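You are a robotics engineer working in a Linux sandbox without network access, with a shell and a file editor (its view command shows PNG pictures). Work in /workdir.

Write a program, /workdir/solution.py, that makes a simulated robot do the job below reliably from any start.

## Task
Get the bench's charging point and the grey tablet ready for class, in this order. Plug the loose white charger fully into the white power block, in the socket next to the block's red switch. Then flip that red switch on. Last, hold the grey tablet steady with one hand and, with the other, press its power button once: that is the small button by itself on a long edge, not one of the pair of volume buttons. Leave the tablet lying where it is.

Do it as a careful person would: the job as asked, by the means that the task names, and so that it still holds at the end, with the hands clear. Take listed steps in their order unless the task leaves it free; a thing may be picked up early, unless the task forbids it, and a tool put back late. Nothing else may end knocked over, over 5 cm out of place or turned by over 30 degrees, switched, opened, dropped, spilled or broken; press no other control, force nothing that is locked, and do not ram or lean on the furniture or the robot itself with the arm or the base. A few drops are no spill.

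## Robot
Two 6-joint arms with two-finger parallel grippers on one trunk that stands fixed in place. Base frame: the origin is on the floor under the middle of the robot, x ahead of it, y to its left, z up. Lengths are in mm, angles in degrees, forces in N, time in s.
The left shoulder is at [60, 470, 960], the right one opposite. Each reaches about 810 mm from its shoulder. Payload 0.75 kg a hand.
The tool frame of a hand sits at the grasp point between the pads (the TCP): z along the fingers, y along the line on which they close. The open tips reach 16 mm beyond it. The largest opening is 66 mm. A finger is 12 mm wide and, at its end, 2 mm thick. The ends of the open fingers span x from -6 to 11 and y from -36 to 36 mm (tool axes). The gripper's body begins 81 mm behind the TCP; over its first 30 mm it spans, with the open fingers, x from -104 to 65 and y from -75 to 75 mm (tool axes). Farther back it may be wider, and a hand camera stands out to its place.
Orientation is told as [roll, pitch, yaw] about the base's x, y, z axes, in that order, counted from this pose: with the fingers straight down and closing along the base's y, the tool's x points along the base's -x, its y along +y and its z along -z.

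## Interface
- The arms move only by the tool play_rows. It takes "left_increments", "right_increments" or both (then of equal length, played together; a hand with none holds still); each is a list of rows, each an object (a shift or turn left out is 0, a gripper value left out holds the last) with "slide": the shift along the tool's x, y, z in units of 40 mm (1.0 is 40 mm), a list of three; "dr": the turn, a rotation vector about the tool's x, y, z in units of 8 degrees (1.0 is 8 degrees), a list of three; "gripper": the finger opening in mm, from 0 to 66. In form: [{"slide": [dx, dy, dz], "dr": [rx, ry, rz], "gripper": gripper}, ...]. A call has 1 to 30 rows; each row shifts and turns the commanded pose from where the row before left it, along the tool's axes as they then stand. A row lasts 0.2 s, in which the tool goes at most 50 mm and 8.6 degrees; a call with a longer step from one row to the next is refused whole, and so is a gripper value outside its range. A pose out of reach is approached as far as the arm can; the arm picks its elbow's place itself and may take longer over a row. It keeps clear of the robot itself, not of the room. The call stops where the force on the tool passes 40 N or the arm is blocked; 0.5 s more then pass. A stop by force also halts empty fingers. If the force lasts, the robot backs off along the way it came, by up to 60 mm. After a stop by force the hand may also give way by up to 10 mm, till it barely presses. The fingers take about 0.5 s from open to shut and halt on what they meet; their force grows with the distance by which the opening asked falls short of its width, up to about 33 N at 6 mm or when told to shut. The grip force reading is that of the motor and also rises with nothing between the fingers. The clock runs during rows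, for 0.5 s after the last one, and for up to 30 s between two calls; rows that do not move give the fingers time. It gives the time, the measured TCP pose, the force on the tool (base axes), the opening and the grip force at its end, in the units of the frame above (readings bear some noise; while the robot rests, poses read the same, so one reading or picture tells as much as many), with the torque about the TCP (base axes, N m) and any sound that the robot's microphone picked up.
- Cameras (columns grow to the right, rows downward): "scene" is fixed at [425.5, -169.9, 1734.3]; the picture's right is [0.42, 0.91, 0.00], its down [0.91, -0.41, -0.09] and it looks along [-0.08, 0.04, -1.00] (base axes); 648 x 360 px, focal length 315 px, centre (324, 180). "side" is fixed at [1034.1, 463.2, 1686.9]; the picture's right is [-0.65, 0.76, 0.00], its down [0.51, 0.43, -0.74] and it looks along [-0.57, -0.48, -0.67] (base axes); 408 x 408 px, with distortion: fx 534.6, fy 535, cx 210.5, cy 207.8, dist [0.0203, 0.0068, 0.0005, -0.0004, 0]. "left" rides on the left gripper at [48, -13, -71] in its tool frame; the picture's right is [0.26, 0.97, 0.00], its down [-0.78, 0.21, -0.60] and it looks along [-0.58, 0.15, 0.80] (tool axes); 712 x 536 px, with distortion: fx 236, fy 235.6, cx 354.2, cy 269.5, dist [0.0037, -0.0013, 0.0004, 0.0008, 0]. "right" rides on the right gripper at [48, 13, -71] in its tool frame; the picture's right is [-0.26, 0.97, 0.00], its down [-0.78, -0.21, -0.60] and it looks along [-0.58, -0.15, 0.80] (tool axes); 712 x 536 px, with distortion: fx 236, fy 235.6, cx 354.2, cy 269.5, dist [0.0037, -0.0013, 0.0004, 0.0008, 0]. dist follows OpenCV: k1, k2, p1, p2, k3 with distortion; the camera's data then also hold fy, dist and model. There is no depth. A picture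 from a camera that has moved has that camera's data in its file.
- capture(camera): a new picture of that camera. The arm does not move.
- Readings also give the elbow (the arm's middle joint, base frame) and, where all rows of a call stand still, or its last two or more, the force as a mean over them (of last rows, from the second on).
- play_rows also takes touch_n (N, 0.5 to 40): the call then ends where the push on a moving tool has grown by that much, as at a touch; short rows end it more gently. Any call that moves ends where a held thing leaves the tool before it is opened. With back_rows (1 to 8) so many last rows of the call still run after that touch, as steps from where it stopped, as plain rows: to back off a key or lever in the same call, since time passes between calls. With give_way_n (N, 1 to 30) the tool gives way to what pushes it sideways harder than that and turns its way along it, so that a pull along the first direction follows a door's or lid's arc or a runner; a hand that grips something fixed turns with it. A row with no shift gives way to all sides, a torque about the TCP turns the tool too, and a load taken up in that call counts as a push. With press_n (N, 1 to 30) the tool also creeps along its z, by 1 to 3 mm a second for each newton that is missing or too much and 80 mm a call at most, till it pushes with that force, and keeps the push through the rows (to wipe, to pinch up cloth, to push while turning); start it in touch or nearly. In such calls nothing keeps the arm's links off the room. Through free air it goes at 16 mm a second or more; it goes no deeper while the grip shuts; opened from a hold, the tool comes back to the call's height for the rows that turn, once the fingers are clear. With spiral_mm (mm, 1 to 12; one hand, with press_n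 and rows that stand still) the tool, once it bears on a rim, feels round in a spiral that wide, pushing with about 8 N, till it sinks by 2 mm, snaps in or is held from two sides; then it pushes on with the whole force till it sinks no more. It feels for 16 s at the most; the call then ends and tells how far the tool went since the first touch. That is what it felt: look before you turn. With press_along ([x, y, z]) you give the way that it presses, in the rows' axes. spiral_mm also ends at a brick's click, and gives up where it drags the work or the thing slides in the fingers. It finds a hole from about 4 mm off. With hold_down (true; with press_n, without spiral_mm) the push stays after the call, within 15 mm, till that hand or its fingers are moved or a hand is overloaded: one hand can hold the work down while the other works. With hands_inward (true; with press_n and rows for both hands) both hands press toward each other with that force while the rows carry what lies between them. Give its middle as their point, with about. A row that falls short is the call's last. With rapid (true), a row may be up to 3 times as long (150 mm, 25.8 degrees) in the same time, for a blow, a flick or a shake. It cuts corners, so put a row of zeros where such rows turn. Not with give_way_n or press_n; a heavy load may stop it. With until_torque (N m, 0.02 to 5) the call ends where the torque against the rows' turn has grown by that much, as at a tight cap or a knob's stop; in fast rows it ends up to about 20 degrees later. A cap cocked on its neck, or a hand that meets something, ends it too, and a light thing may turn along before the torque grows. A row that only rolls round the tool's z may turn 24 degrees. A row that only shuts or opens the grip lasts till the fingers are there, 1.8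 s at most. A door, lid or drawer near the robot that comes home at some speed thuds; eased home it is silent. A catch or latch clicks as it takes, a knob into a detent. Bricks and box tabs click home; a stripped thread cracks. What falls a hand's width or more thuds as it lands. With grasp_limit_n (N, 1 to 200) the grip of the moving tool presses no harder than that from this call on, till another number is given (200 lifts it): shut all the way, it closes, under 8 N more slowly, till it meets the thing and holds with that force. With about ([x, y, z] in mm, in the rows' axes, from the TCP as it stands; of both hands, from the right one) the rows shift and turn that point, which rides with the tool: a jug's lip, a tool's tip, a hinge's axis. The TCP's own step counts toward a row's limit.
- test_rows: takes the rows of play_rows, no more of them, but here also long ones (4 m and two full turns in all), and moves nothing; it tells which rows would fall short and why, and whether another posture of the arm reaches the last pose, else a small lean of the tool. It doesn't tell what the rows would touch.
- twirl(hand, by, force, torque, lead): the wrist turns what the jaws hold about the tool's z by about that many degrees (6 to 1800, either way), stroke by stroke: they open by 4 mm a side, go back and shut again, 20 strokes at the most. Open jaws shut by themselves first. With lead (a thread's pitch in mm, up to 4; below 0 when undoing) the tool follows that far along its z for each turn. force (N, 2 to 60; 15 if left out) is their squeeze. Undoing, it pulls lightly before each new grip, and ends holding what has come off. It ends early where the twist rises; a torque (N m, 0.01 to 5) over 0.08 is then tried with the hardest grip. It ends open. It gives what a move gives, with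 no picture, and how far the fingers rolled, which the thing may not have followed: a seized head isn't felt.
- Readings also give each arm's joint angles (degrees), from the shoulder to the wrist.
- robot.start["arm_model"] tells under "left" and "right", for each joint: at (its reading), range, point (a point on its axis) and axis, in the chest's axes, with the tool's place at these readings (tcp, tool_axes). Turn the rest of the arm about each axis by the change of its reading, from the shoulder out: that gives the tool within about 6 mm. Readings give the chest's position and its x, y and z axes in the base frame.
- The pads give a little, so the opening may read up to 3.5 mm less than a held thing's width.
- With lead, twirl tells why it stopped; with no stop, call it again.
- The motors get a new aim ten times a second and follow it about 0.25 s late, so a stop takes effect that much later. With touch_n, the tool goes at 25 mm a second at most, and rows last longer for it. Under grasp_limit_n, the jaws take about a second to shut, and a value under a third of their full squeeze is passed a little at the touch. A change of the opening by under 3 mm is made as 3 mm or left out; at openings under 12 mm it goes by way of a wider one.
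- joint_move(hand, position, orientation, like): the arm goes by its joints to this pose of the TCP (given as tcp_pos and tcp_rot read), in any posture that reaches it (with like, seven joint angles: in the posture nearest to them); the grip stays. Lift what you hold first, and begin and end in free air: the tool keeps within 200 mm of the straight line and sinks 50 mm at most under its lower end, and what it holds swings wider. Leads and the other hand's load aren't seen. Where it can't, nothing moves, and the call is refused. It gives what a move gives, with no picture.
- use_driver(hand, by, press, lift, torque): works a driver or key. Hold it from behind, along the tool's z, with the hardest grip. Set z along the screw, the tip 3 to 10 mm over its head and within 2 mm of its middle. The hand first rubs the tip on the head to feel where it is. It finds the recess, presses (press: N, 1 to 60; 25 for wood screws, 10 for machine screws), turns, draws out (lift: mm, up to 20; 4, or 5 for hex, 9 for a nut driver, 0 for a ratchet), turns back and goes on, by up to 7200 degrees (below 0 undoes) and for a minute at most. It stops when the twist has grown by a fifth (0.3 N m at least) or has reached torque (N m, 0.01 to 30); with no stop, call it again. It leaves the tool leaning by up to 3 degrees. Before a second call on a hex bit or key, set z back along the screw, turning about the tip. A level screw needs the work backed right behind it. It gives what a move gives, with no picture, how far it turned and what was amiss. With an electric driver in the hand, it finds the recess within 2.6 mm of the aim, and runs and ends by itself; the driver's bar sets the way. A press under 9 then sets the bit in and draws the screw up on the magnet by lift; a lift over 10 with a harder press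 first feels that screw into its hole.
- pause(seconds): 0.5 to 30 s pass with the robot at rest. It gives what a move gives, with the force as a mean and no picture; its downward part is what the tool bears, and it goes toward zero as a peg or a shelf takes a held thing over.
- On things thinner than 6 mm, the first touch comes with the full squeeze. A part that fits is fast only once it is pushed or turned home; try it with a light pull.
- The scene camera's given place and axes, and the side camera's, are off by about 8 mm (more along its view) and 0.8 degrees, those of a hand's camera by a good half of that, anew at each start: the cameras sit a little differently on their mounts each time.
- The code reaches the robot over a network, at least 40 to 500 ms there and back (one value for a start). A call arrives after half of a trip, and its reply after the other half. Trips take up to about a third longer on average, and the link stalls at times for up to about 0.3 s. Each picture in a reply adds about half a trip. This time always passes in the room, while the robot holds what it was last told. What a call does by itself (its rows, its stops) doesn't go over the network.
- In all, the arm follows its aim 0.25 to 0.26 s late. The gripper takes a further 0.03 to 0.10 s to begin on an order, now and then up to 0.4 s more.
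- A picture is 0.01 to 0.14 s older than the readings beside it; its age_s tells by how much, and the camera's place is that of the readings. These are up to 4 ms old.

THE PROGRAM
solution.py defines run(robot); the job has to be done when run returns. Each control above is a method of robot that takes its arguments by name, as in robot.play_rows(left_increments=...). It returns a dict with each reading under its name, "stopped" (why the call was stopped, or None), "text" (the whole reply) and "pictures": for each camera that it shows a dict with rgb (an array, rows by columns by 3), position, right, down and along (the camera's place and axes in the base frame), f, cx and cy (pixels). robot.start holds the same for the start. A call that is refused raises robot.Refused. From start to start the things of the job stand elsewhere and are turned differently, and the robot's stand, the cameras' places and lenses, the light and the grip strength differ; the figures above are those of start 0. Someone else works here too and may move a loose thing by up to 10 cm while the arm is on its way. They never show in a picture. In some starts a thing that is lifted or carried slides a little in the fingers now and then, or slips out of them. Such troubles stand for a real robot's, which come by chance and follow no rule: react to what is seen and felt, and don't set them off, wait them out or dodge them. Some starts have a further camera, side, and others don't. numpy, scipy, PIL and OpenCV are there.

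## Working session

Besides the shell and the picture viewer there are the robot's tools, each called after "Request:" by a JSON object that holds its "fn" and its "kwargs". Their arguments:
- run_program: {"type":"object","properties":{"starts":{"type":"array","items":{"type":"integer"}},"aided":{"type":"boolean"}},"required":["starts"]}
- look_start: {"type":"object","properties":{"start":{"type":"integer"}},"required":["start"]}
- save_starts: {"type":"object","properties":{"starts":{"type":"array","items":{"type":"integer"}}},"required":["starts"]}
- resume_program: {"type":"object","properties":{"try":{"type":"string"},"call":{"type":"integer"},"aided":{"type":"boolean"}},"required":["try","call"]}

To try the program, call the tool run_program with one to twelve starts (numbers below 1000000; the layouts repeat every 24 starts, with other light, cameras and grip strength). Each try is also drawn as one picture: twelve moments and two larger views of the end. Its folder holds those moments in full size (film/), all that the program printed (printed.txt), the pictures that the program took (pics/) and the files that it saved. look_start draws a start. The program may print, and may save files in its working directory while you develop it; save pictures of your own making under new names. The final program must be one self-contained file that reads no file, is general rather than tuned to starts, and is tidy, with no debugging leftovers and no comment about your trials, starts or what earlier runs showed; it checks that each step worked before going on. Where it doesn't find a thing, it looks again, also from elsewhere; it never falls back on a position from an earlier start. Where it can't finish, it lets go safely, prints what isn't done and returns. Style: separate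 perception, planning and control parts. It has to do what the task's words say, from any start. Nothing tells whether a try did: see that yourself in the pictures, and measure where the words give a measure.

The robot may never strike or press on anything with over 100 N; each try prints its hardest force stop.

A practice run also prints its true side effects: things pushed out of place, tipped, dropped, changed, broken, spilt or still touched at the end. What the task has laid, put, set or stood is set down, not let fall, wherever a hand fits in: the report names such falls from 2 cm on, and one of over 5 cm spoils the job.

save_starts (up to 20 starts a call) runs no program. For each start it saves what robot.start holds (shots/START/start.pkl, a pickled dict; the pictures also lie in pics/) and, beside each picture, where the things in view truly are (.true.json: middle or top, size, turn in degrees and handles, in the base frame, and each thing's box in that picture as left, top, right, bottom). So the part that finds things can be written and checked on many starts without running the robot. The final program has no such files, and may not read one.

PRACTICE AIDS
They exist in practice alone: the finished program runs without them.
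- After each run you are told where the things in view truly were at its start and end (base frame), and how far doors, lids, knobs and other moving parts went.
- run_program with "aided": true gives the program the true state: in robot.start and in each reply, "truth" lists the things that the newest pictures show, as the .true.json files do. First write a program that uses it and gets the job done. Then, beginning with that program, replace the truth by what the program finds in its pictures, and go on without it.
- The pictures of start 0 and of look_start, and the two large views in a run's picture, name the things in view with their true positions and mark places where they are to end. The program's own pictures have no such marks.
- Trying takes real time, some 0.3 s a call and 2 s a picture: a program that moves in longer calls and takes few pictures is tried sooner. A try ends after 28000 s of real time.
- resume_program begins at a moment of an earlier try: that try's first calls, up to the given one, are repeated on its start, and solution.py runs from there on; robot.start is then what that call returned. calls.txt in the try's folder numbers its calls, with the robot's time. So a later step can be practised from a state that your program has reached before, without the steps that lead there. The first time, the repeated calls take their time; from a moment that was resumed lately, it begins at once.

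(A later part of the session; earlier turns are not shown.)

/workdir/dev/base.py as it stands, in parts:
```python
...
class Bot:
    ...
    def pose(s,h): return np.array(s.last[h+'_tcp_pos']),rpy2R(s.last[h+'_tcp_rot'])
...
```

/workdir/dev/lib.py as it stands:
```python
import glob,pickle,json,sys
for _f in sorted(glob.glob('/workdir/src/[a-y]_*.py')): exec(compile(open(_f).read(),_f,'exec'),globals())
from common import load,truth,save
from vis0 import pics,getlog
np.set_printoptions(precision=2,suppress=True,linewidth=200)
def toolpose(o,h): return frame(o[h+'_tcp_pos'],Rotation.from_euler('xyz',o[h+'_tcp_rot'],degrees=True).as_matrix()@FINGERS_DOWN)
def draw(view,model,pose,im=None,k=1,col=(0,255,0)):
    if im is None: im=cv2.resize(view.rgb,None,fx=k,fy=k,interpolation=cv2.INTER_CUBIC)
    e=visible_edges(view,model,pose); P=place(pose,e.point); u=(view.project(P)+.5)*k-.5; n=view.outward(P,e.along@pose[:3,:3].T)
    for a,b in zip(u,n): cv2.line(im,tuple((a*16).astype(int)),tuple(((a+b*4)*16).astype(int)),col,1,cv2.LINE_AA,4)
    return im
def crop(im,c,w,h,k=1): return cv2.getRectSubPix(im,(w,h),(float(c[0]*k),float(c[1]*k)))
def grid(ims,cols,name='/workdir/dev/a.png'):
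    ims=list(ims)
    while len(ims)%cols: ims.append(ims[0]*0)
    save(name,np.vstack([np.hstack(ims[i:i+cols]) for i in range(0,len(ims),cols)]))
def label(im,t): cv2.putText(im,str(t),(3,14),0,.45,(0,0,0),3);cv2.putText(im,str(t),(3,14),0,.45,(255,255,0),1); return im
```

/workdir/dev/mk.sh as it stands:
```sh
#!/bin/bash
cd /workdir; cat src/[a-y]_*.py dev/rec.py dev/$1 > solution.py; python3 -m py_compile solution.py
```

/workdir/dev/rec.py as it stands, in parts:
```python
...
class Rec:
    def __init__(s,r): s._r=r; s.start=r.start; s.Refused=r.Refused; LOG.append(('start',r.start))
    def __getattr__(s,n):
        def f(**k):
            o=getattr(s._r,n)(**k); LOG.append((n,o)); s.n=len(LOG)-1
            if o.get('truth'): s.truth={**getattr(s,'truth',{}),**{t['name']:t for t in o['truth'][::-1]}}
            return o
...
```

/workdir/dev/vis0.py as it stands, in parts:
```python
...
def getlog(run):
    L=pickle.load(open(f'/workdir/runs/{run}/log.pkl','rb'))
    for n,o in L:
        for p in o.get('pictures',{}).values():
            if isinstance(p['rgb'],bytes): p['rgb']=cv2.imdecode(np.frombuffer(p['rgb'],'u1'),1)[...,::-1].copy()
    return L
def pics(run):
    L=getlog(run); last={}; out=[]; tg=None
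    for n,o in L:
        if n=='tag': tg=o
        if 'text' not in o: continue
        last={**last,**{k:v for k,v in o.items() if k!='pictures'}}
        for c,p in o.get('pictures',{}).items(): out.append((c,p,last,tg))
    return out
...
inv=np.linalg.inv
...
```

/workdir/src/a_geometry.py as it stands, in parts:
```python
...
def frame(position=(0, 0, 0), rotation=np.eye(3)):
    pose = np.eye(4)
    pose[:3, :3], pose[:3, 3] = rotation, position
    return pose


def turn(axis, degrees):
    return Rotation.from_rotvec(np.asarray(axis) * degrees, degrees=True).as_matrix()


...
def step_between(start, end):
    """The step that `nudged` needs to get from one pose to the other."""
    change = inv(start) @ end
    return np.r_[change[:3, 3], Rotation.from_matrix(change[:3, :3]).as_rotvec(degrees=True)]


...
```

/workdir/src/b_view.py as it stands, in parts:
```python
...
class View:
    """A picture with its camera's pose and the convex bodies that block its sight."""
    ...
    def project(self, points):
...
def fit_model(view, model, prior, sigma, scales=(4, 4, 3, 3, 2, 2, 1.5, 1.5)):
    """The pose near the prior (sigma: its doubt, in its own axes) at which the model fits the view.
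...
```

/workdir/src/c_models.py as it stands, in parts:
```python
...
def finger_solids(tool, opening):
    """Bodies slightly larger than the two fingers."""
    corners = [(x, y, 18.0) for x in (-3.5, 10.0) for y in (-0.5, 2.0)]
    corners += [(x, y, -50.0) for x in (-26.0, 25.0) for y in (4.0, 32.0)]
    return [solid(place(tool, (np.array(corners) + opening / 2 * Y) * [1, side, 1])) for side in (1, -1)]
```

```bash
cd /workdir; cat src/m_plan.py src/p_control.py
```

```text
# ======================================================================================
# Planning
# ======================================================================================

class Kinematics:
    """One arm's joints, from the model that the robot hands over at the start."""

    JOINTS = [0, 1, 3, 4, 5, 6]

    def __init__(self, start, hand):
        model = start["arm_model"][hand]
        chest = frame(start["chest position"], np.array(start["chest axes"]).T)
        self.zero = np.array(model["at"])[self.JOINTS]
        self.limits = np.array(model["range"])[self.JOINTS]
        self.points = place(chest, np.array(model["point"])[self.JOINTS])
        axes = unit(np.array(model["axis"])[self.JOINTS] @ chest[:3, :3].T)
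        self.axes, self.crosses = axes, np.cross(np.eye(3), axes[:, None])
        self.tool = chest @ frame(model["tcp"], Rotation.from_matrix(np.array(model["tool_axes"]).T).as_matrix())
        self.shoulder = self.points[1]

    def links(self, joints):
        """For each joint, how far all that follows it has moved from its place at the start."""
        moved, links = np.eye(4), []
        for angle, cross, point in zip(np.radians(joints - self.zero), self.crosses, self.points):
            rotation = np.eye(3) + np.sin(angle) * cross + (1 - np.cos(angle)) * cross @ cross
            moved = moved @ frame(point - rotation @ point, rotation)
            links.append(moved)
        return np.array(links)

    def forward(self, joints):
        return self.links(joints)[-1] @ self.tool

    def solve(self, pose, joints):
        """The joint angles near the given ones that reach the pose, or None."""
        joints, lever = np.array(joints, float), 200.0
        for _ in range(40):
            links = self.links(joints)
            tool = links[-1] @ self.tool
            twist = Rotation.from_matrix(pose[:3, :3] @ tool[:3, :3].T).as_rotvec()
            error = np.r_[pose[:3, 3] - tool[:3, 3], lever * twist]
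            if norm(error) < 0.02:
                return joints
            axes = np.einsum("nij,nj->ni", links[:, :3, :3], self.axes)
            points = np.einsum("nij,nj->ni", links[:, :3, :3], self.points) + links[:, :3, 3]
            slopes = np.hstack([np.cross(axes, tool[:3, 3] - points), lever * axes]).T
            change = np.degrees(np.linalg.solve(slopes.T @ slopes + 9 * np.eye(6), slopes.T @ error))
            joints += change * min(1.0, 15.0 / np.abs(change).max())
        return None

    def margin(self, joints):
        """Degrees left to the nearest joint limit, a straight elbow or a straight wrist."""
        if joints is None:
            return -1.0
        return min((joints - self.limits[:, 0]).min(), (self.limits[:, 1] - joints).min(),
                   joints[2] - 16.0, joints[4] - 8.0)

    def posture(self, pose):
        """The joint angles at a pose, with the elbow up and the forearm not rolled over."""
        wrist = place(pose, [0, 0, -200.0]) - self.shoulder
        joints = np.array([heading(wrist) * np.sign(self.axes[0, 2]), 35.0, 75.0, 0.0, 70.0, 0.0])
        twist = inv(self.forward(joints)) @ pose
        joints[5] = heading(twist[:3, 0]) * np.sign(self.axes[5] @ self.tool[:3, 2])
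        joints = self.solve(pose, joints)
        if joints is not None:
            joints[5] = (joints[5] + 180) % 360 - 180
        return joints


def hand_axes(yaw, lean=0.0):
    """Fingers down and leaning toward the yaw direction, with the camera behind and below them."""
    return turn(Z, yaw) @ turn(Y, -lean) @ FINGERS_DOWN


def route(kinematics, joints, target, stride):
    """Joint angles, one set a row, that take the tool along a straight line to the target, or None."""
    start = kinematics.forward(joints)
    distance, angle = gap(start, target)
    goal = kinematics.solve(target, joints) if angle < 20 and distance < 120 else kinematics.posture(target)
    if goal is None:
        return None
    count = int(max(distance / stride, angle / 6.0, np.abs(goal - joints).max() / 7.0)) + 1
    path = []
    for share in np.arange(1, count + 1) / count:
        blend = joints + share * (goal - joints)
        pose = kinematics.forward(blend)
        pose[:3, 3] = start[:3, 3] + share * (target[:3, 3] - start[:3, 3])
        solved = kinematics.solve(pose, blend)
        path.append(solved if kinematics.margin(solved) > -4 and np.abs(solved - blend).max() < 45 else blend)
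    return path


# ======================================================================================
# Control
# ======================================================================================

class Trouble(Exception):
    """A step could not be done."""


class Arm:
    """One arm with its gripper and camera."""

    # Friction lets each joint rest this far to either side of its command.
    PLAY = np.array([0.15, 1.2, 0.4, 0.3, 0.35, 0.3])
    OPEN = 66.0

    def __init__(self, robot, hand):
        self.robot, self.hand = robot, hand
        self.kinematics = Kinematics(robot.start, hand)
        self.slack = np.zeros(6)
        self.read(robot.start)
        self.stated_mount = self.mount = inv(self.pose) @ View(robot.start["pictures"][hand]).pose

    def read(self, reply):
        self.reply = reply
        rotation = Rotation.from_euler("xyz", reply[self.hand + "_tcp_rot"], degrees=True).as_matrix()
        self.pose = frame(reply[self.hand + "_tcp_pos"], rotation @ FINGERS_DOWN)
        rough = np.array(reply[self.hand + "_joint angles"])[Kinematics.JOINTS]
        exact = self.kinematics.solve(self.pose, rough)
        self.joints = rough if exact is None else exact
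        self.force = np.array(reply[self.hand + "_ft_force"])
        self.opening = reply[self.hand + "_width"]

    def play(self, rows, **options):
        for first in range(0, len(rows), 30):
            self.read(self.robot.play_rows(**{self.hand + "_increments": rows[first:first + 30]}, **options))
            if self.reply["stopped"]:
                break
        return self.reply["stopped"]

    @staticmethod
    def rows_through(poses):
        rows = []
        for start, end in zip(poses, poses[1:]):
            step = step_between(start, end)
            count = int(max(norm(step[:3]) / 45.0, norm(step[3:]) / 8.0)) + 1
            for done in range(count):
                slide = turn(step[3:], -done / count) @ step[:3]
                rows.append({"slide": (slide / count / 40).tolist(), "dr": (step[3:] / count / 8).tolist()})
        return rows

    def follow(self, path, **options):
        """Play a joint path, with the commands leading each joint by its friction."""
        start, slack = self.joints, self.slack
        aims = [start + slack]
        for before, after in zip([start] + path, path):
            slack = np.clip(slack + 8 * (after - before), -self.PLAY, self.PLAY)
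            if len(aims) == 1 and len(path) > 1 and np.abs(slack - self.slack).max() > 0.8:
                aims.append(start + slack)
            aims.append(after + slack)
        limits = self.kinematics.limits
        aims = np.clip(aims, limits[:, 0] + 1, limits[:, 1] - 1)
        stopped = self.play(self.rows_through([self.kinematics.forward(aim) for aim in aims]), **options)
        self.slack = np.clip(aims[-1] - self.joints, -self.PLAY, self.PLAY)
        return stopped

    def move(self, target, stride=35.0, within=None, tries=4):
        """Go to a pose; with a tolerance, correct until the readings are that near to it."""
        for _ in range(tries if within else 1):
            path = route(self.kinematics, self.joints, target, stride)
            if path is None:
                raise Trouble(f"the {self.hand} hand cannot reach {target[:3, 3].round()}")
            stopped = self.follow(path)
            if stopped:
                raise Trouble(f"the {self.hand} arm was stopped: {stopped}")
            distance, angle = gap(self.pose, target)
            if within and distance < within and angle < max(within, 0.8):
                break

    def grip(self, opening, **options):
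        self.play([{"gripper": float(opening)}, {}], **options)

    def look(self):
        picture = self.robot.capture(camera=self.hand)["pictures"][self.hand]
        view = View(picture)
        self.pose = view.pose @ inv(self.stated_mount)
        view.pose = self.pose @ self.mount
        view.blockers = finger_solids(self.pose, self.opening)
        return view

    def calibrate_camera(self):
        """Find where the camera really sits on the hand, from the outline of the open fingers."""
        view = self.look()
        view.pose, view.blockers = self.stated_mount, []
        fit = fit_model(view, finger_model(self.opening), np.eye(4), [4, 4, 5, 0.4, 0.4, 0.4])
        if fit.support > 0.6:
            self.mount = inv(fit.pose) @ self.stated_mount
        return fit.support > 0.6
```

```bash
cd /workdir; sed -i "s/def __init__(s,r): s._r=r;/def __init__(s,r): s._r=r; s.truth={}; s.n=0;/" dev/rec.py; dev/mk.sh e3.py; rm -rf runs/006*; rm dev/m?.png dev/side.png; cat dev/vis0.py dev/common.py dev/mont.py
```

```text
import numpy as np, cv2, pickle
from scipy.spatial.transform import Rotation as Rot
from scipy.optimize import least_squares
from scipy.ndimage import map_coordinates
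def getlog(run):
    L=pickle.load(open(f'/workdir/runs/{run}/log.pkl','rb'))
    for n,o in L:
        for p in o.get('pictures',{}).values():
            if isinstance(p['rgb'],bytes): p['rgb']=cv2.imdecode(np.frombuffer(p['rgb'],'u1'),1)[...,::-1].copy()
    return L
def pics(run):
    L=getlog(run); last={}; out=[]; tg=None
    for n,o in L:
        if n=='tag': tg=o
        if 'text' not in o: continue
        last={**last,**{k:v for k,v in o.items() if k!='pictures'}}
        for c,p in o.get('pictures',{}).items(): out.append((c,p,last,tg))
    return out
def camT(p):
    T=np.eye(4);T[:3,:3]=Rot.from_matrix(np.array([p['right'],p['down'],p['along']]).T).as_matrix();T[:3,3]=p['position'];return T
def projc(p,X):
    x=X[...,0]/X[...,2];y=X[...,1]/X[...,2];k1,k2,p1,p2,k3=p.get('dist',np.zeros(5));r=np.minimum(x*x+y*y,5);g=1+k1*r+k2*r*r
    return np.stack([p['f']*(x*g+2*p1*x*y+p2*(r+2*x*x))+p['cx'],p.get('fy',p['f'])*(y*g+p1*(r+2*y*y)+2*p2*x*y)+p['cy']],-1)
def ap(T,X): return np.asarray(X,float)@T[:3,:3].T+T[:3,3]
def mk(v):
    T=np.eye(4);T[:3,:3]=Rot.from_rotvec(v[3:6]).as_matrix();T[:3,3]=v[:3];return T
inv=np.linalg.inv
def blob(g,c,r):
    for _ in range(3):
        x0,y0=int(round(c[0])),int(round(c[1]));w=g[max(y0-r,0):y0+r+1,max(x0-r,0):x0+r+1]
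        m=np.clip((np.median(w)*.9-w)/(np.median(w)*.4),0,1);Y,X=np.mgrid[max(y0-r,0):y0+r+1,max(x0-r,0):x0+r+1]
        c=((m*X).sum()/m.sum(),(m*Y).sum()/m.sum())
    return np.array(c)
import json,pickle,glob,os,numpy as np,cv2
def load(s): return pickle.load(open(f'/workdir/shots/{s}/start.pkl','rb'))
def truth(s):
    T={}
    for f in sorted(glob.glob(f'/workdir/shots/{s}/pics/*.true.json')):
        for t in json.load(open(f))['things']:
            T.setdefault(t['name'],t)
    return T
def save(n,rgb): cv2.imwrite(n,np.ascontiguousarray(rgb[...,::-1]))
import sys,cv2,numpy as np,glob
d=sys.argv[1]; cols=int(sys.argv[2]); k=float(sys.argv[3]); ims=[]
for n in sys.argv[4:]:
    for f in sorted(glob.glob(f'{d}/{n}*.png')+glob.glob(f'{d}/{n}*.jpg')):
        im=cv2.imread(f); c=np.zeros((536,712,3),np.uint8); 
        s=min(536/im.shape[0],712/im.shape[1]); im=cv2.resize(im,None,fx=s,fy=s); c[:im.shape[0],:im.shape[1]]=im[:536,:712]
        c=cv2.resize(c,None,fx=k,fy=k,interpolation=cv2.INTER_AREA); cv2.putText(c,f.split('/')[-1][:-4],(4,16),0,.5,(0,255,0),1); ims.append(c)
while len(ims)%cols: ims.append(ims[0]*0)
cv2.imwrite('/workdir/dev/a.png',np.vstack([np.hstack(ims[i:i+cols]) for i in range(0,len(ims),cols)]))
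```

Request:
{"fn": "run_program", "kwargs": {"starts": [1], "aided": true}}

```text
start 1: the program ran to its end; ended at 42 s after 25 calls; force stops 0; side effects: none; picture: runs/007_start1/film.png
truly, at the start (base frame, mm): charger middle [296.0, -56.0, 736.0], turned -150.0 degrees; desk socket middle [627.0, -285.0, 746.0], turned -90.0 degrees; power block switch middle [547.0, -280.0, 748.0], turned to -12.0 degrees (shut -12.0, open 12.0); tablet middle [340.0, 70.0, 710.0], turned 90.0 degrees; grey tablet power button middle [418.0, 2.0, 712.0], slid to -0.0 (shut 0.0, open 0.0); charging plug middle [465.0, 51.0, 708.0], turned 0.0 degrees; charging lead middle [501.0, -76.0, 711.0]; spray bottle trigger middle [780.0, 13.0, 930.0], turned to -0.0 degrees (shut 0.0, open 20.0)
truly, at the end (base frame, mm): charger middle [296.0, -56.0, 736.0], turned -150.0 degrees; desk socket middle [627.0, -285.0, 746.0], turned -90.0 degrees; power block switch middle [547.0, -280.0, 748.0], turned to -12.0 degrees (shut -12.0, open 12.0); tablet middle [340.0, 70.0, 710.0], turned 90.0 degrees; grey tablet volume down button middle [306.0, 2.0, 712.0], slid to -0.0 (shut 0.0, open 0.0); grey tablet volume up button middle [284.0, 2.0, 712.0], slid to -0.0 (shut 0.0, open 0.0); charging plug middle [465.0, 51.0, 708.0], turned 0.0 degrees; charging lead middle [501.0, -76.0, 711.0]; tablet middle [510.0, 565.0, 710.0], turned 176.0 degrees
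truly, parts that move: power block switch turns from -12 (shut) to 12 (open) degrees: -12 at the start, -12 to -12 on the way, -12 at the end; grey tablet power button slides from 0 (shut) to 0 (open) mm: -0 at the start, -0 to -0 on the way, -0 at the end; spray bottle trigger turns from 0 (shut) to 20 (open) degrees: -0 at the start, -0 to -0 on the way, -0 at the end; grey tablet volume down button slides from 0 (shut) to 0 (open) mm: -0 at the start, -0 to -0 on the way, -0 at the end; grey tablet volume up button slides from 0 (shut) to 0 (open) mm: -0 at the start, -0 to -0 on the way, -0 at the end
```

Request:
{"fn": "run_program", "kwargs": {"starts": [2,3,6,10,12,19], "aided": true}}

```text
start 2: the program ran to its end; ended at 36 s after 26 calls; force stops 0; side effects: none; picture: runs/008_start2/film.png
truly, at the start (base frame, mm): charger middle [282.0, -137.0, 736.0], turned 130.0 degrees; desk socket middle [627.0, -285.0, 746.0], turned -90.0 degrees; power block switch middle [547.0, -280.0, 748.0], turned to -12.0 degrees (shut -12.0, open 12.0); tablet middle [340.0, 70.0, 710.0], turned 90.0 degrees; charging plug middle [465.0, 51.0, 708.0], turned 0.0 degrees; charging lead middle [489.0, -143.0, 710.0]
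truly, at the end (base frame, mm): charger middle [282.0, -137.0, 736.0], turned 130.0 degrees; desk socket middle [627.0, -285.0, 746.0], turned -90.0 degrees; power block switch middle [547.0, -280.0, 748.0], turned to -12.0 degrees (shut -12.0, open 12.0); tablet middle [340.0, 70.0, 710.0], turned 90.0 degrees; grey tablet power button middle [418.0, 2.0, 712.0], slid to -0.0 (shut 0.0, open 0.0); grey tablet volume down button middle [306.0, 2.0, 712.0], slid to -0.0 (shut 0.0, open 0.0); grey tablet volume up button middle [284.0, 2.0, 712.0], slid to -0.0 (shut 0.0, open 0.0); charging lead middle [489.0, -143.0, 710.0]; charging plug middle [465.0, 51.0, 708.0], turned 0.0 degrees; tablet middle [510.0, 565.0, 710.0], turned 176.0 degrees
truly, parts that move: power block switch turns from -12 (shut) to 12 (open) degrees: -12 at the start, -12 to -12 on the way, -12 at the end; spray bottle trigger turns from 0 (shut) to 20 (open) degrees: -0 at the start, -0 to -0 on the way, -0 at the end; grey tablet power button slides from 0 (shut) to 0 (open) mm: -0 at the start, -0 to -0 on the way, -0 at the end; grey tablet volume down button slides from 0 (shut) to 0 (open) mm: -0 at the start, -0 to -0 on the way, -0 at the end; grey tablet volume up button slides from 0 (shut) to 0 (open) mm: -0 at the start, -0 to -0 on the way, -0 at the end

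start 3: the program ran to its end; ended at 31 s after 26 calls; force stops 0; side effects: none; picture: runs/008_start3/film.png
truly, at the start (base frame, mm): charger middle [350.0, -7.0, 736.0], turned 3.0 degrees; desk socket middle [577.0, -235.0, 746.0], turned -90.0 degrees; power block switch middle [497.0, -230.0, 748.0], turned to -12.0 degrees (shut -12.0, open 12.0); tablet middle [290.0, 120.0, 710.0], turned 90.0 degrees; charging plug middle [415.0, 101.0, 708.0], turned 0.0 degrees; charging lead middle [444.0, 14.0, 710.0]; spray bottle trigger middle [730.0, 63.0, 930.0], turned to -0.0 degrees (shut 0.0, open 20.0); spray bottle middle [730.0, 100.0, 840.0], turned 90.0 degrees
truly, at the end (base frame, mm): charger middle [350.0, -7.0, 736.0], turned 3.0 degrees; desk socket middle [577.0, -235.0, 746.0], turned -90.0 degrees; power block switch middle [497.0, -230.0, 748.0], turned to -12.0 degrees (shut -12.0, open 12.0); tablet middle [290.0, 120.0, 710.0], turned 90.0 degrees; grey tablet power button middle [368.0, 52.0, 712.0], slid to -0.0 (shut 0.0, open 0.0); charging lead middle [444.0, 14.0, 710.0]; charging plug middle [415.0, 101.0, 708.0], turned 0.0 degrees; tablet middle [460.0, 615.0, 710.0], turned 176.0 degrees; spray bottle middle [730.0, 100.0, 840.0], turned 90.0 degrees; spray bottle trigger middle [730.0, 63.0, 930.0], turned to -0.0 degrees (shut 0.0, open 20.0); highlighter middle [671.0, 315.0, 713.0], turned 95.0 degrees
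truly, parts that move: power block switch turns from -12 (shut) to 12 (open) degrees: -12 at the start, -12 to -12 on the way, -12 at the end; spray bottle trigger turns from 0 (shut) to 20 (open) degrees: -0 at the start, -0 to -0 on the way, -0 at the end; grey tablet power button slides from 0 (shut) to 0 (open) mm: -0 at the start, -0 to -0 on the way, -0 at the end; grey tablet volume down button slides from 0 (shut) to 0 (open) mm: -0 at the start, -0 to -0 on the way, -0 at the end; grey tablet volume up button slides from 0 (shut) to 0 (open) mm: -0 at the start, -0 to -0 on the way, -0 at the end

start 6: the program ran to its end; ended at 46 s after 28 calls; force stops 0; side effects: none; picture: runs/008_start6/film.png
truly, at the start (base frame, mm): charger middle [237.0, -100.0, 736.0], turned 145.0 degrees; desk socket middle [577.0, -235.0, 746.0], turned -90.0 degrees; power block switch middle [497.0, -230.0, 748.0], turned to -12.0 degrees (shut -12.0, open 12.0); tablet middle [290.0, 120.0, 710.0], turned 90.0 degrees; grey tablet power button middle [368.0, 52.0, 712.0], slid to -0.0 (shut 0.0, open 0.0); charging plug middle [415.0, 101.0, 708.0], turned 0.0 degrees; charging lead middle [448.0, -89.0, 710.0]; spray bottle trigger middle [730.0, 63.0, 930.0], turned to -0.0 degrees (shut 0.0, open 20.0); spray bottle middle [730.0, 100.0, 840.0], turned 90.0 degrees
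truly, at the end (base frame, mm): charger middle [237.0, -100.0, 736.0], turned 145.0 degrees; desk socket middle [577.0, -235.0, 746.0], turned -90.0 degrees; power block switch middle [497.0, -230.0, 748.0], turned to -12.0 degrees (shut -12.0, open 12.0); tablet middle [290.0, 120.0, 710.0], turned 90.0 degrees; grey tablet power button middle [368.0, 52.0, 712.0], slid to -0.0 (shut 0.0, open 0.0); grey tablet volume down button middle [256.0, 52.0, 712.0], slid to -0.0 (shut 0.0, open 0.0); charging lead middle [448.0, -89.0, 710.0]; charging plug middle [415.0, 101.0, 708.0], turned 0.0 degrees; tablet middle [460.0, 615.0, 710.0], turned 176.0 degrees; highlighter middle [671.0, 315.0, 713.0], turned 95.0 degrees
truly, parts that move: power block switch turns from -12 (shut) to 12 (open) degrees: -12 at the start, -12 to -12 on the way, -12 at the end; grey tablet power button slides from 0 (shut) to 0 (open) mm: -0 at the start, -0 to -0 on the way, -0 at the end; spray bottle trigger turns from 0 (shut) to 20 (open) degrees: -0 at the start, -0 to -0 on the way, -0 at the end; grey tablet volume down button slides from 0 (shut) to 0 (open) mm: -0 at the start, -0 to -0 on the way, -0 at the end; grey tablet volume up button slides from 0 (shut) to 0 (open) mm: -0 at the start, -0 to -0 on the way, -0 at the end

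start 10: the program crashed; ended at 18 s after 14 calls; force stops 0; side effects: none; picture: runs/008_start10/film.png
truly, at the start (base frame, mm): charger middle [367.0, 49.0, 736.0], turned 112.0 degrees; desk socket middle [627.0, -185.0, 746.0], turned -90.0 degrees; power block switch middle [547.0, -180.0, 748.0], turned to -12.0 degrees (shut -12.0, open 12.0); tablet middle [340.0, 170.0, 710.0], turned 90.0 degrees; grey tablet power button middle [418.0, 102.0, 712.0], slid to -0.0 (shut 0.0, open 0.0); charging plug middle [465.0, 151.0, 708.0], turned 0.0 degrees; charging lead middle [539.0, 4.0, 711.0]
truly, at the end (base frame, mm): charger middle [367.0, 49.0, 736.0], turned 112.0 degrees; desk socket middle [627.0, -185.0, 746.0], turned -90.0 degrees; power block switch middle [547.0, -180.0, 748.0], turned to -12.0 degrees (shut -12.0, open 12.0); tablet middle [340.0, 170.0, 710.0], turned 90.0 degrees; grey tablet power button middle [418.0, 102.0, 712.0], slid to -0.0 (shut 0.0, open 0.0); charging lead middle [539.0, 4.0, 711.0]; spray bottle trigger middle [780.0, 113.0, 930.0], turned to -0.0 degrees (shut 0.0, open 20.0); charging plug middle [465.0, 151.0, 708.0], turned 0.0 degrees; spray bottle middle [780.0, 150.0, 840.0], turned 90.0 degrees; tablet middle [510.0, 665.0, 710.0], turned 176.0 degrees
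truly, parts that move: power block switch turns from -12 (shut) to 12 (open) degrees: -12 at the start, -12 to -12 on the way, -12 at the end; grey tablet power button slides from 0 (shut) to 0 (open) mm: -0 at the start, -0 to -0 on the way, -0 at the end; spray bottle trigger turns from 0 (shut) to 20 (open) degrees: -0 at the start, -0 to -0 on the way, -0 at the end
Traceback (most recent call last):
  File "solution.py", line 552, in run
    shot('tab',frame(tb+[60,-100,150],hand_axes(90,0)))
    ~~~~^^^^^^^^^^^^^^^^^^^^^^^^^^^^^^^^^^^^^^^^^^^^^^^
  File "solution.py", line 545, in shot
    R.move(P,**k); say(R,name+str(gap(R.pose,P))); tag(name); R.look()
    ~~~~~~^^^^^^^
  File "solution.py", line 487, in move
    raise Trouble(f"the {self.hand} hand cannot reach {target[:3, 3].round()}")
<run_path>.Trouble: the right hand cannot reach [400.  70. 865.]

start 12: the program crashed; ended at 18 s after 13 calls; force stops 0; side effects: none; picture: runs/008_start12/film.png
truly, at the start (base frame, mm): charger middle [320.0, 6.0, 736.0], turned 78.0 degrees; desk socket middle [627.0, -185.0, 746.0], turned -90.0 degrees; power block switch middle [547.0, -180.0, 748.0], turned to -12.0 degrees (shut -12.0, open 12.0); tablet middle [340.0, 170.0, 710.0], turned 90.0 degrees; charging plug middle [465.0, 151.0, 708.0], turned 0.0 degrees; charging lead middle [484.0, -35.0, 710.0]
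truly, at the end (base frame, mm): charger middle [320.0, 6.0, 736.0], turned 78.0 degrees; desk socket middle [627.0, -185.0, 746.0], turned -90.0 degrees; power block switch middle [547.0, -180.0, 748.0], turned to -12.0 degrees (shut -12.0, open 12.0); tablet middle [340.0, 170.0, 710.0], turned 90.0 degrees; grey tablet power button middle [418.0, 102.0, 712.0], slid to -0.0 (shut 0.0, open 0.0); charging lead middle [484.0, -35.0, 710.0]; spray bottle trigger middle [780.0, 113.0, 930.0], turned to -0.0 degrees (shut 0.0, open 20.0); charging plug middle [465.0, 151.0, 708.0], turned 0.0 degrees; spray bottle middle [780.0, 150.0, 840.0], turned 90.0 degrees; tablet middle [510.0, 665.0, 710.0], turned 176.0 degrees
truly, parts that move: power block switch turns from -12 (shut) to 12 (open) degrees: -12 at the start, -12 to -12 on the way, -12 at the end; spray bottle trigger turns from 0 (shut) to 20 (open) degrees: -0 at the start, -0 to -0 on the way, -0 at the end; grey tablet power button slides from 0 (shut) to 0 (open) mm: -0 at the start, -0 to -0 on the way, -0 at the end
Traceback (most recent call last):
  File "solution.py", line 552, in run
    shot('tab',frame(tb+[60,-100,150],hand_axes(90,0)))
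    ~~~~^^^^^^^^^^^^^^^^^^^^^^^^^^^^^^^^^^^^^^^^^^^^^^^
  File "solution.py", line 545, in shot
    R.move(P,**k); say(R,name+str(gap(R.pose,P))); tag(name); R.look()
    ~~~~~~^^^^^^^
  File "solution.py", line 487, in move
    raise Trouble(f"the {self.hand} hand cannot reach {target[:3, 3].round()}")
<run_path>.Trouble: the right hand cannot reach [400.  70. 865.]

start 19: the program ran to its end; ended at 31 s after 27 calls; force stops 0; side effects: none; picture: runs/008_start19/film.png
truly, at the start (base frame, mm): charger middle [350.0, -57.0, 737.0], turned 53.0 degrees; desk socket middle [627.0, -235.0, 746.0], turned -90.0 degrees; power block switch middle [547.0, -230.0, 748.0], turned to -12.0 degrees (shut -12.0, open 12.0); tablet middle [340.0, 120.0, 710.0], turned 90.0 degrees; grey tablet power button middle [418.0, 52.0, 712.0], slid to -0.0 (shut 0.0, open 0.0); charging plug middle [465.0, 101.0, 708.0], turned 0.0 degrees; charging lead middle [490.0, -88.0, 711.0]; spray bottle trigger middle [780.0, 63.0, 930.0], turned to -0.0 degrees (shut 0.0, open 20.0)
truly, at the end (base frame, mm): charger middle [350.0, -57.0, 737.0], turned 53.0 degrees; desk socket middle [627.0, -235.0, 746.0], turned -90.0 degrees; power block switch middle [547.0, -230.0, 748.0], turned to -12.0 degrees (shut -12.0, open 12.0); tablet middle [340.0, 120.0, 710.0], turned 90.0 degrees; grey tablet power button middle [418.0, 52.0, 712.0], slid to -0.0 (shut 0.0, open 0.0); grey tablet volume down button middle [306.0, 52.0, 712.0], slid to -0.0 (shut 0.0, open 0.0); grey tablet volume up button middle [284.0, 52.0, 712.0], slid to -0.0 (shut 0.0, open 0.0); charging lead middle [490.0, -88.0, 711.0]; charging plug middle [465.0, 101.0, 708.0],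 turned 0.0 degrees; tablet middle [510.0, 615.0, 710.0], turned 176.0 degrees
truly, parts that move: power block switch turns from -12 (shut) to 12 (open) degrees: -12 at the start, -12 to -12 on the way, -12 at the end; grey tablet power button slides from 0 (shut) to 0 (open) mm: -0 at the start, -0 to -0 on the way, -0 at the end; spray bottle trigger turns from 0 (shut) to 20 (open) degrees: -0 at the start, -0 to -0 on the way, -0 at the end; grey tablet volume down button slides from 0 (shut) to 0 (open) mm: -0 at the start, -0 to -0 on the way, -0 at the end; grey tablet volume up button slides from 0 (shut) to 0 (open) mm: -0 at the start, -0 to -0 on the way, -0 at the end
```

```bash
cd /workdir; cat runs/007_start1/notes.txt; ls runs/007_start1/pics; python3 dev/mont.py runs/007_start1/pics 3 0.75 0
```

```text
4 blk(np.float64(8.755569655939007), np.float64(1.2165519051094336)) t 8.8 [ 563.9 -286.2  887.9] q [20.1 34.5 72.5 -0.  64.2  0.2] F [-16.6  -6.6  -1.4] w 66.0 0.1 
7 blk(np.float64(6.002499479383638), np.float64(0.8679293753640668)) t 12.0 [ 606.9 -303.9  830.1] q [16.3 37.5 82.4  3.1 36.1 -6.1] F [3.4 1.6 5. ] w 66.0 0.2 
11 blk(np.float64(0.9433981132056056), np.float64(0.3942798201840741)) t 18.6 [ 627.2 -314.8  830.1] q [  4.   55.6  51.3  36.8  73.9 -96.5] F [18.9  0.2 -6.1] w 66.0 0.0 
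14 tab(np.float64(4.791659420284412), np.float64(1.4253780141855144)) t 24.8 [401.8 -32.6 861.4] q [ 52.5  47.6  53.4  -1.4  79.4 -37.4] F [-14.4 -18.8  -2.3] w 66.0 0.0 
19 chtop(np.float64(1.3928388277184616), np.float64(0.5918286423630634)) t 31.6 [296.8 -55.1 856.2] q [60.5 31.3 84.2 -0.6 64.4  1. ] F [ 9.7 16.3 -2.8] w 66.0 0.1 
grasp (0, 25)
22 chlean(np.float64(1.3282656796707215), np.float64(0.2236067750451343)) t 39.9 [321.8 -39.9 838.8] q [  54.7   56.7   43.8   10.3  102.  -155.3] F [2.  5.4 4.9] w 66.0 0.1 
24 chlean(np.float64(2.4563419185910855), np.float64(0.23717876415581832)) t 41.5 [316.6 -45.8 808.4] q [  54.7   56.6   50.1   10.3   96.  -156.5] F [3.3 3.  3.9] w 66.0 0.1 
000_left.json
000_left.png
000_right.json
000_right.png
000_scene.json
000_scene.png
000_side.json
000_side.png
004_scene.json
004_scene.png
006_right.json
006_right.png
007_right.json
007_right.png
010_right.json
010_right.png
015_right.json
015_right.png
019_right.json
019_right.png
021_right.json
021_right.png
025_right.json
025_right.png
029_right.json
029_right.png
031_right.json
031_right.png
```

View /workdir/dev/a.png

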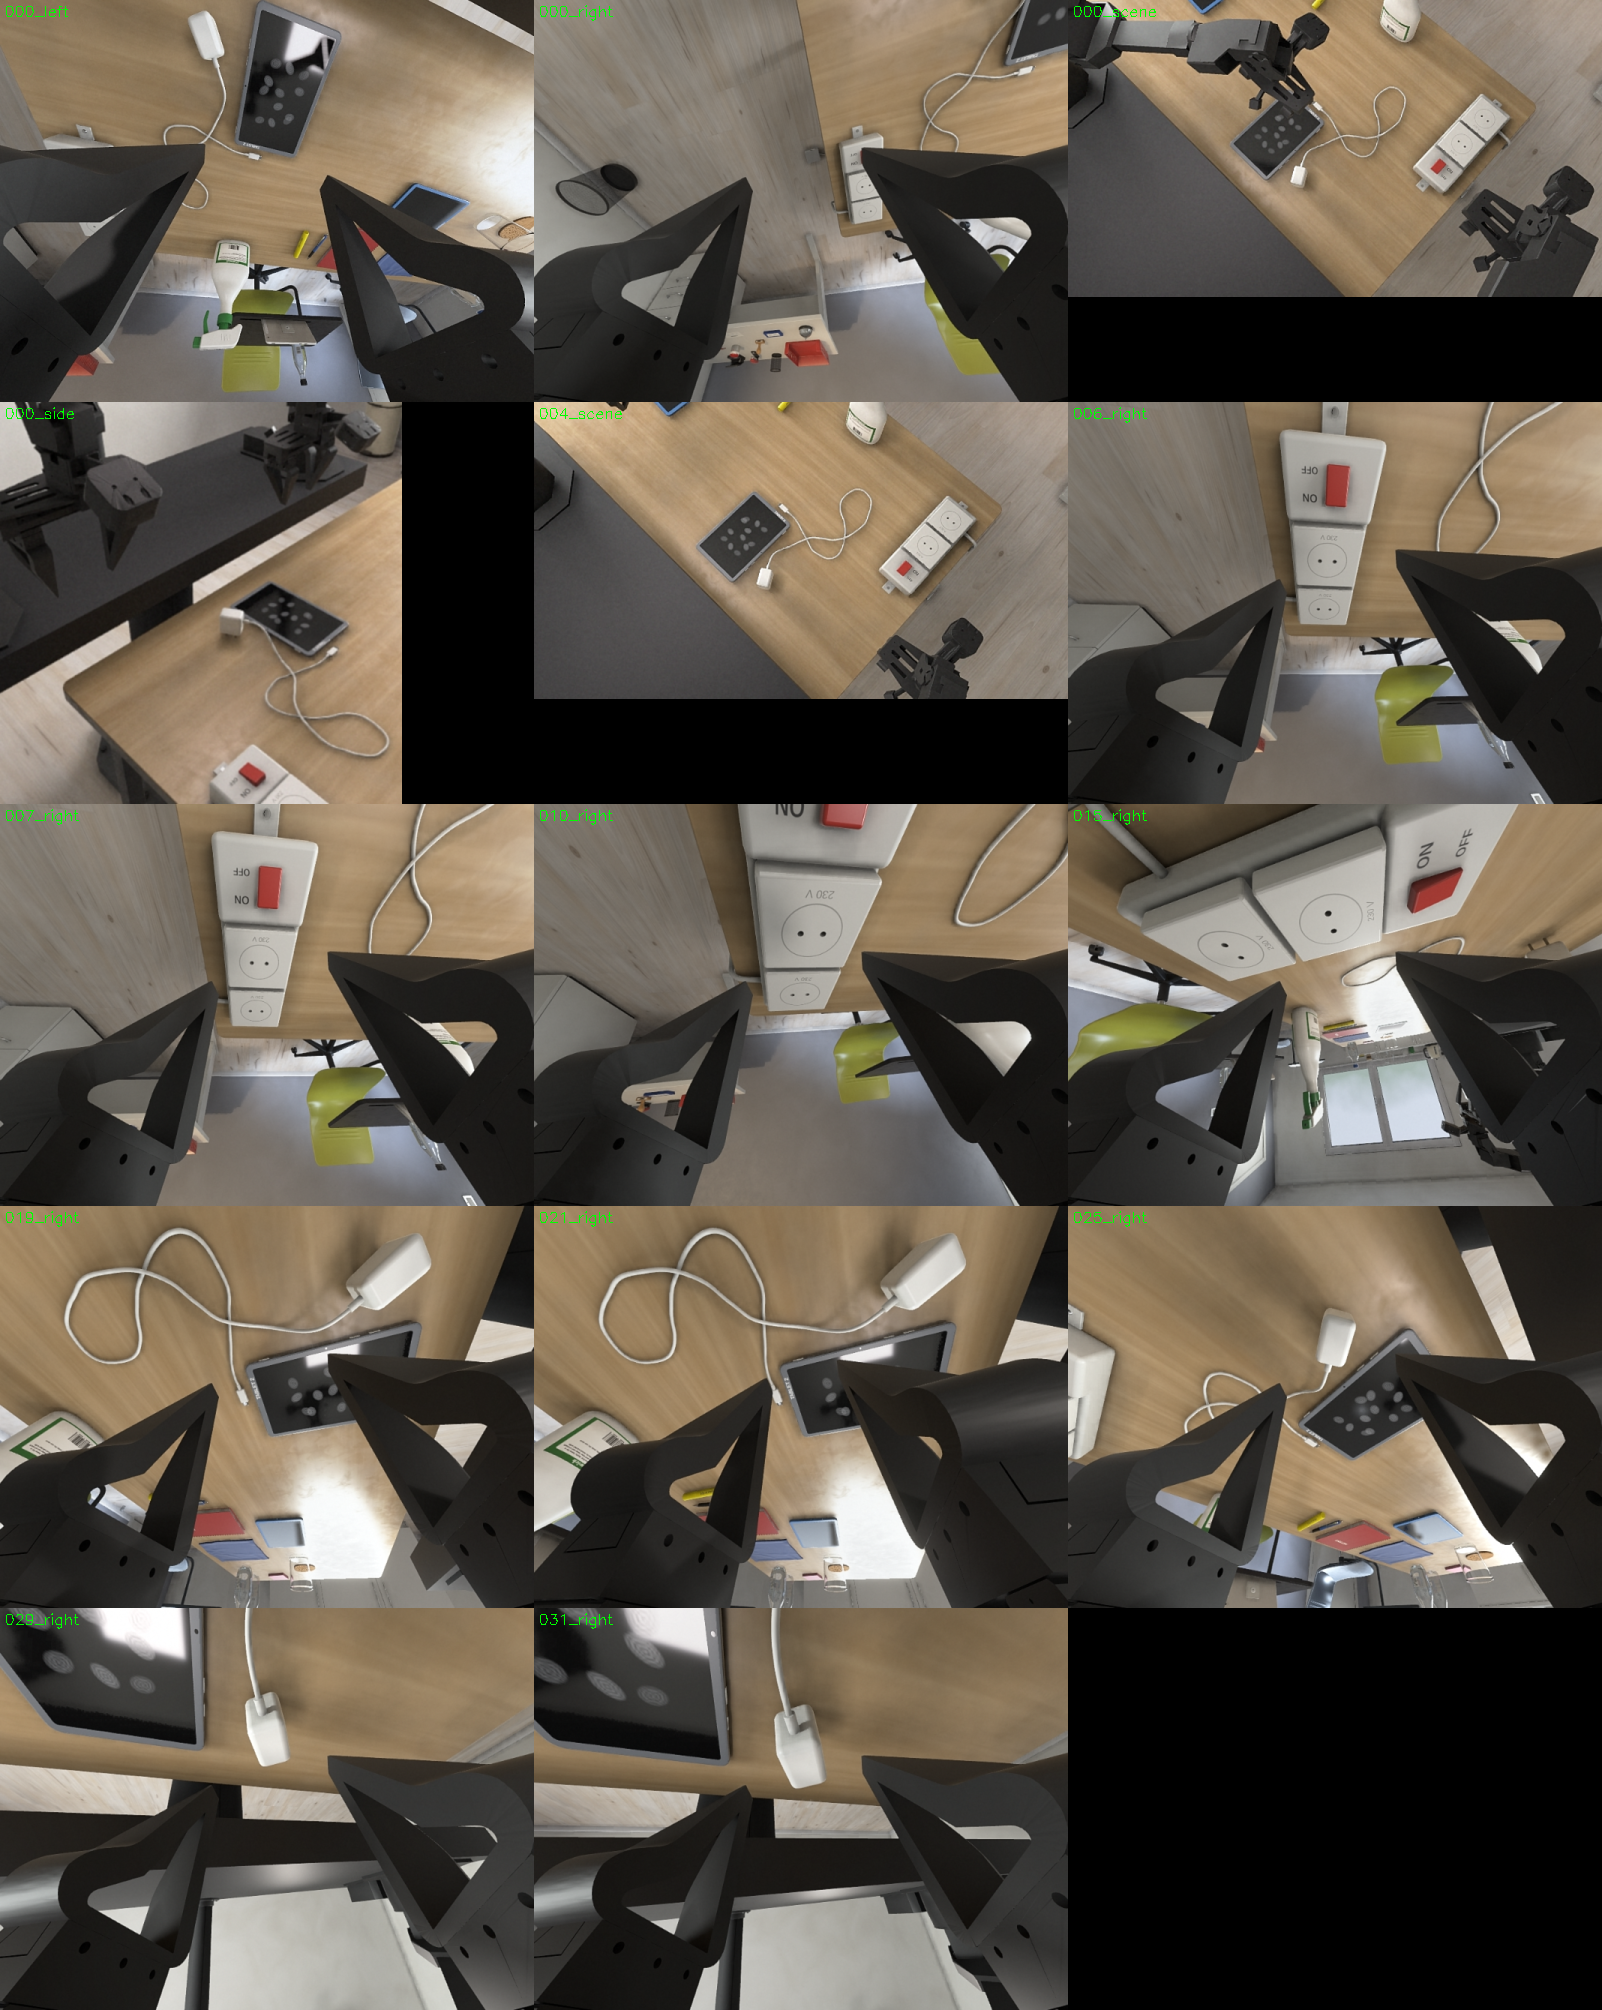

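```bash
cd /workdir/dev; cat > t1.py <<'E'
from lib import *
import sys
runs=sorted(r.split('/')[-1] for r in glob.glob('/workdir/runs/00[78]_*'))
ims=[]
for run in runs:
    L=getlog(run); tags={o['name']:o for n,o in L if n=='tag'}
    T=tags['truth']; mount=tags['mount']['mount']; stated=tags['mount']['stated']
    print(run,'mount err',step_between(stated,mount))
    for c,p,o,tg in pics(run):
        if c!='right' or tg is None: continue
        v=View(p); tool=v.pose@inv(stated); v.pose=tool@mount; v.blockers=finger_solids(tool,o['right_width'])
        if tg['name']=='blk':
            prior=frame(T['so']); f=fit_model(v,block_model,prior,[12,12,10,4,4,4])
            true_tool=prior@inv(f.pose)@tool
            d=true_tool@inv(tool)
            print('  blk',round(f.support,2),f.seen,'tcp err',true_tool[:3,3]-tool[:3,3],'rot',Rotation.from_matrix(d[:3,:3]).as_rotvec(degrees=True),'spr',f.spread)
        if tg['name'] in('chtop','chlean'):
            prior=frame(T['ch'],turn(Z,T['yaw'])); f=fit_model(v,charger_model,prior,[12,12,10,4,4,4])
            true_tool=prior@inv(f.pose)@tool
            d=true_tool@inv(tool)
            print(' ',tg['name'],round(f.support,2),f.seen,'tcp err',true_tool[:3,3]-tool[:3,3],'rot',Rotation.from_matrix(d[:3,:3]).as_rotvec(degrees=True),'spr',f.spread)
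            ims.append(label(crop(draw(v,charger_model,f.pose,k=2),v.project(f.pose[:3,3]),300,300,2),run+' %.2f'%f.support))
grid(ims,5)
E
python3 t1.py
```

```text
007_start1 mount err [-3.03  3.78 -3.59  0.1  -0.17  0.16]
  blk 0.94 142 tcp err [-1.07 -0.53  1.44] rot [ 0.45  0.1  -0.3 ] spr [0.97 0.2  1.64 1.01 0.52 0.16]
  blk 0.95 142 tcp err [-1.09 -0.13  1.01] rot [ 0.32 -0.   -0.38] spr [0.92 0.19 1.55 0.99 0.5  0.15]
  blk 0.93 130 tcp err [-1.63 -0.26  3.17] rot [-0.22  0.72  0.06] spr [0.38 0.25 0.59 0.67 0.27 0.18]
  blk 0.98 137 tcp err [-1.82 -1.14 -1.1 ] rot [ 0.4  -0.4  -0.55] spr [0.15 0.28 0.25 0.36 0.17 0.2 ]
  chtop 0.99 100 tcp err [-4.56 -0.67  1.97] rot [ 0.39 -0.94 -1.03] spr [0.26 0.24 0.95 0.79 0.79 0.64]
  chlean 0.99 100 tcp err [ 1.09  0.6  -1.08] rot [-0.49  0.79 -0.28] spr [0.43 0.17 0.5  0.53 1.82 0.52]
  chlean 0.99 100 tcp err [ 0.35  0.08 -1.26] rot [-0.31  0.6  -0.25] spr [0.32 0.14 0.34 0.43 1.49 0.43]
008_start10 mount err [-3.49 -2.97 -4.02  0.04 -0.08  0.01]
  blk 0.92 142 tcp err [-1.02  0.78  1.58] rot [-0.16  0.13 -1.37] spr [1.01 0.25 1.61 0.99 0.51 0.16]
  blk 0.9 142 tcp err [-1.21  0.56  2.32] rot [-0.12  0.2  -1.31] spr [0.99 0.26 1.58 1.03 0.51 0.16]
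  blk 0.91 131 tcp err [-1.66  1.08  3.13] rot [-0.01  0.71 -1.24] spr [0.36 0.26 0.56 0.63 0.26 0.2 ]
  blk 0.92 137 tcp err [-0.82  1.18 -0.61] rot [ 0.39  0.42 -1.41] spr [0.16 0.29 0.22 0.35 0.16 0.22]
008_start12 mount err [ 0.24  0.72 -3.95 -0.01  0.05 -0.14]
  blk 0.93 142 tcp err [ 0.11 -3.1   0.47] rot [0.09 1.74 0.12] spr [1.03 0.23 1.59 1.   0.51 0.17]
  blk 0.95 142 tcp err [ 0.22 -2.59  2.35] rot [-0.2   2.14  0.23] spr [1.07 0.24 1.67 1.02 0.54 0.17]
  blk 0.96 124 tcp err [ 1.1  -4.3  -0.58] rot [ 0.15  1.65 -0.32] spr [0.5  0.24 0.72 0.6  0.29 0.18]
  blk 0.95 137 tcp err [ 1.37 -1.33  2.1 ] rot [1.53 0.64 0.27] spr [0.16 0.27 0.23 0.35 0.16 0.2 ]
008_start19 mount err [ 0.98  5.26 -6.43 -0.22 -0.04  0.39]
  blk 0.9 142 tcp err [-0.27 -0.45  3.13] rot [-2.49  0.56 -1.3 ] spr [0.88 0.25 1.53 1.12 0.53 0.15]
  blk 0.87 142 tcp err [ 0.2  -0.58  1.21] rot [-2.28  0.18 -1.32] spr [0.87 0.24 1.52 1.07 0.51 0.14]
  blk 0.87 131 tcp err [-2.07  2.8   1.08] rot [-1.77  1.09 -0.06] spr [0.27 0.24 0.53 0.73 0.28 0.17]
  blk 0.8 137 tcp err [-3.31  2.71 -6.64] rot [-2.28  1.91 -0.06] spr [0.16 0.31 0.26 0.37 0.18 0.21]
  chtop 0.92 100 tcp err [ 4.08 -1.53  3.02] rot [-2.54 -0.74 -1.08] spr [0.25 0.18 0.95 0.61 0.93 0.67]
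  chlean 0.96 100 tcp err [-2.87 -2.23 -0.54] rot [ 0.57 -1.67  0.33] spr [0.47 0.19 0.55 0.53 1.85 0.56]
  chlean 0.97 100 tcp err [-3.36 -0.66 -0.05] rot [ 0.57 -1.59  0.74] spr [0.39 0.17 0.39 0.47 1.65 0.5 ]
008_start2 mount err [ 0.94 -3.55  4.61  0.07 -0.03  0.04]
  blk 0.92 142 tcp err [ 0.22 -2.56  0.86] rot [0.55 2.2  0.8 ] spr [0.96 0.2  1.5  0.98 0.49 0.16]
  blk 0.95 142 tcp err [ 0.79 -4.28 -4.19] rot [1.53 1.3  0.62] spr [0.46 0.2  0.86 1.08 0.39 0.16]
  blk 0.97 125 tcp err [ 1.38 -5.66 -0.26] rot [ 0.86  2.04 -0.03] spr [0.49 0.23 0.64 0.56 0.27 0.17]
  blk 0.94 137 tcp err [ 3.79 -2.27  5.09] rot [2.91 0.15 0.81] spr [0.14 0.28 0.28 0.33 0.18 0.19]
  chtop 0.87 100 tcp err [-1.35 -9.63  6.38] rot [0.87 1.25 0.47] spr [0.17 0.31 0.99 0.61 0.81 0.76]
  chlean 0.93 100 tcp err [ 7.95 -2.52  9.16] rot [1.91 1.16 0.19] spr [0.54 0.18 0.52 0.53 2.19 0.53]
  chlean 0.92 100 tcp err [ 8.81 -2.7   6.78] rot [2.36 2.06 0.08] spr [0.47 0.17 0.37 0.52 1.43 0.48]
008_start3 mount err [-1.38  0.49 -6.15  0.22 -0.06  0.13]
  blk 0.93 142 tcp err [0.24 3.7  2.51] rot [-1.29 -1.33 -0.46] spr [0.97 0.23 1.67 1.   0.51 0.15]
  blk 0.93 142 tcp err [0.21 3.11 2.76] rot [-1.08 -1.3  -0.39] spr [0.98 0.24 1.69 0.98 0.52 0.15]
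  blk 0.93 130 tcp err [-2.35  5.97  5.19] rot [-1.03 -0.53  0.4 ] spr [0.3  0.22 0.55 0.67 0.27 0.17]
  blk 0.96 137 tcp err [-3.92  2.34 -4.32] rot [-1.59 -0.49 -0.87] spr [0.16 0.3  0.24 0.36 0.16 0.21]
  chtop 0.98 100 tcp err [-3.    2.39  2.88] rot [ 0.79 -3.45 -0.45] spr [0.2  0.22 1.03 0.56 0.75 0.58]
  chlean 0.98 100 tcp err [-3.02  8.22  3.5 ] rot [ 0.41 -1.76  0.79] spr [0.59 0.16 0.71 0.47 1.76 0.43]
  chlean 0.96 100 tcp err [-3.97  7.8   2.87] rot [ 0.46 -2.27  1.08] spr [0.46 0.14 0.5  0.41 1.46 0.4 ]
008_start6 mount err [ 0.86 -0.49  1.77  0.07  0.05  0.57]
  blk 0.92 146 tcp err [-0.57  5.36  4.01] rot [-2.51 -3.09  1.42] spr [0.76 0.16 1.39 1.   0.45 0.12]
  blk 0.9 146 tcp err [-0.3   4.93  3.14] rot [-2.23 -3.28  1.37] spr [0.75 0.16 1.4  0.99 0.45 0.12]
  blk 0.86 129 tcp err [-4.11  9.55  5.5 ] rot [-2.17 -2.46  2.57] spr [0.22 0.19 0.44 0.66 0.24 0.16]
  blk 0.84 137 tcp err [-4.73  2.46 -6.97] rot [-3.29 -1.69  0.92] spr [0.16 0.43 0.38 0.36 0.22 0.26]
  chtop 0.97 100 tcp err [-0.13  3.66  1.29] rot [ 1.04 -4.22  1.62] spr [0.17 0.19 0.77 0.52 0.72 0.64]
  chlean 0.97 100 tcp err [ -2.62  -0.81 -10.38] rot [-1.86 -2.25  1.56] spr [0.57 0.14 0.49 0.4  1.55 0.42]
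  chlean 0.96 100 tcp err [-3.83 -1.07 -9.22] rot [-2.37 -3.08  1.57] spr [0.38 0.16 0.29 0.41 1.2  0.46]
```

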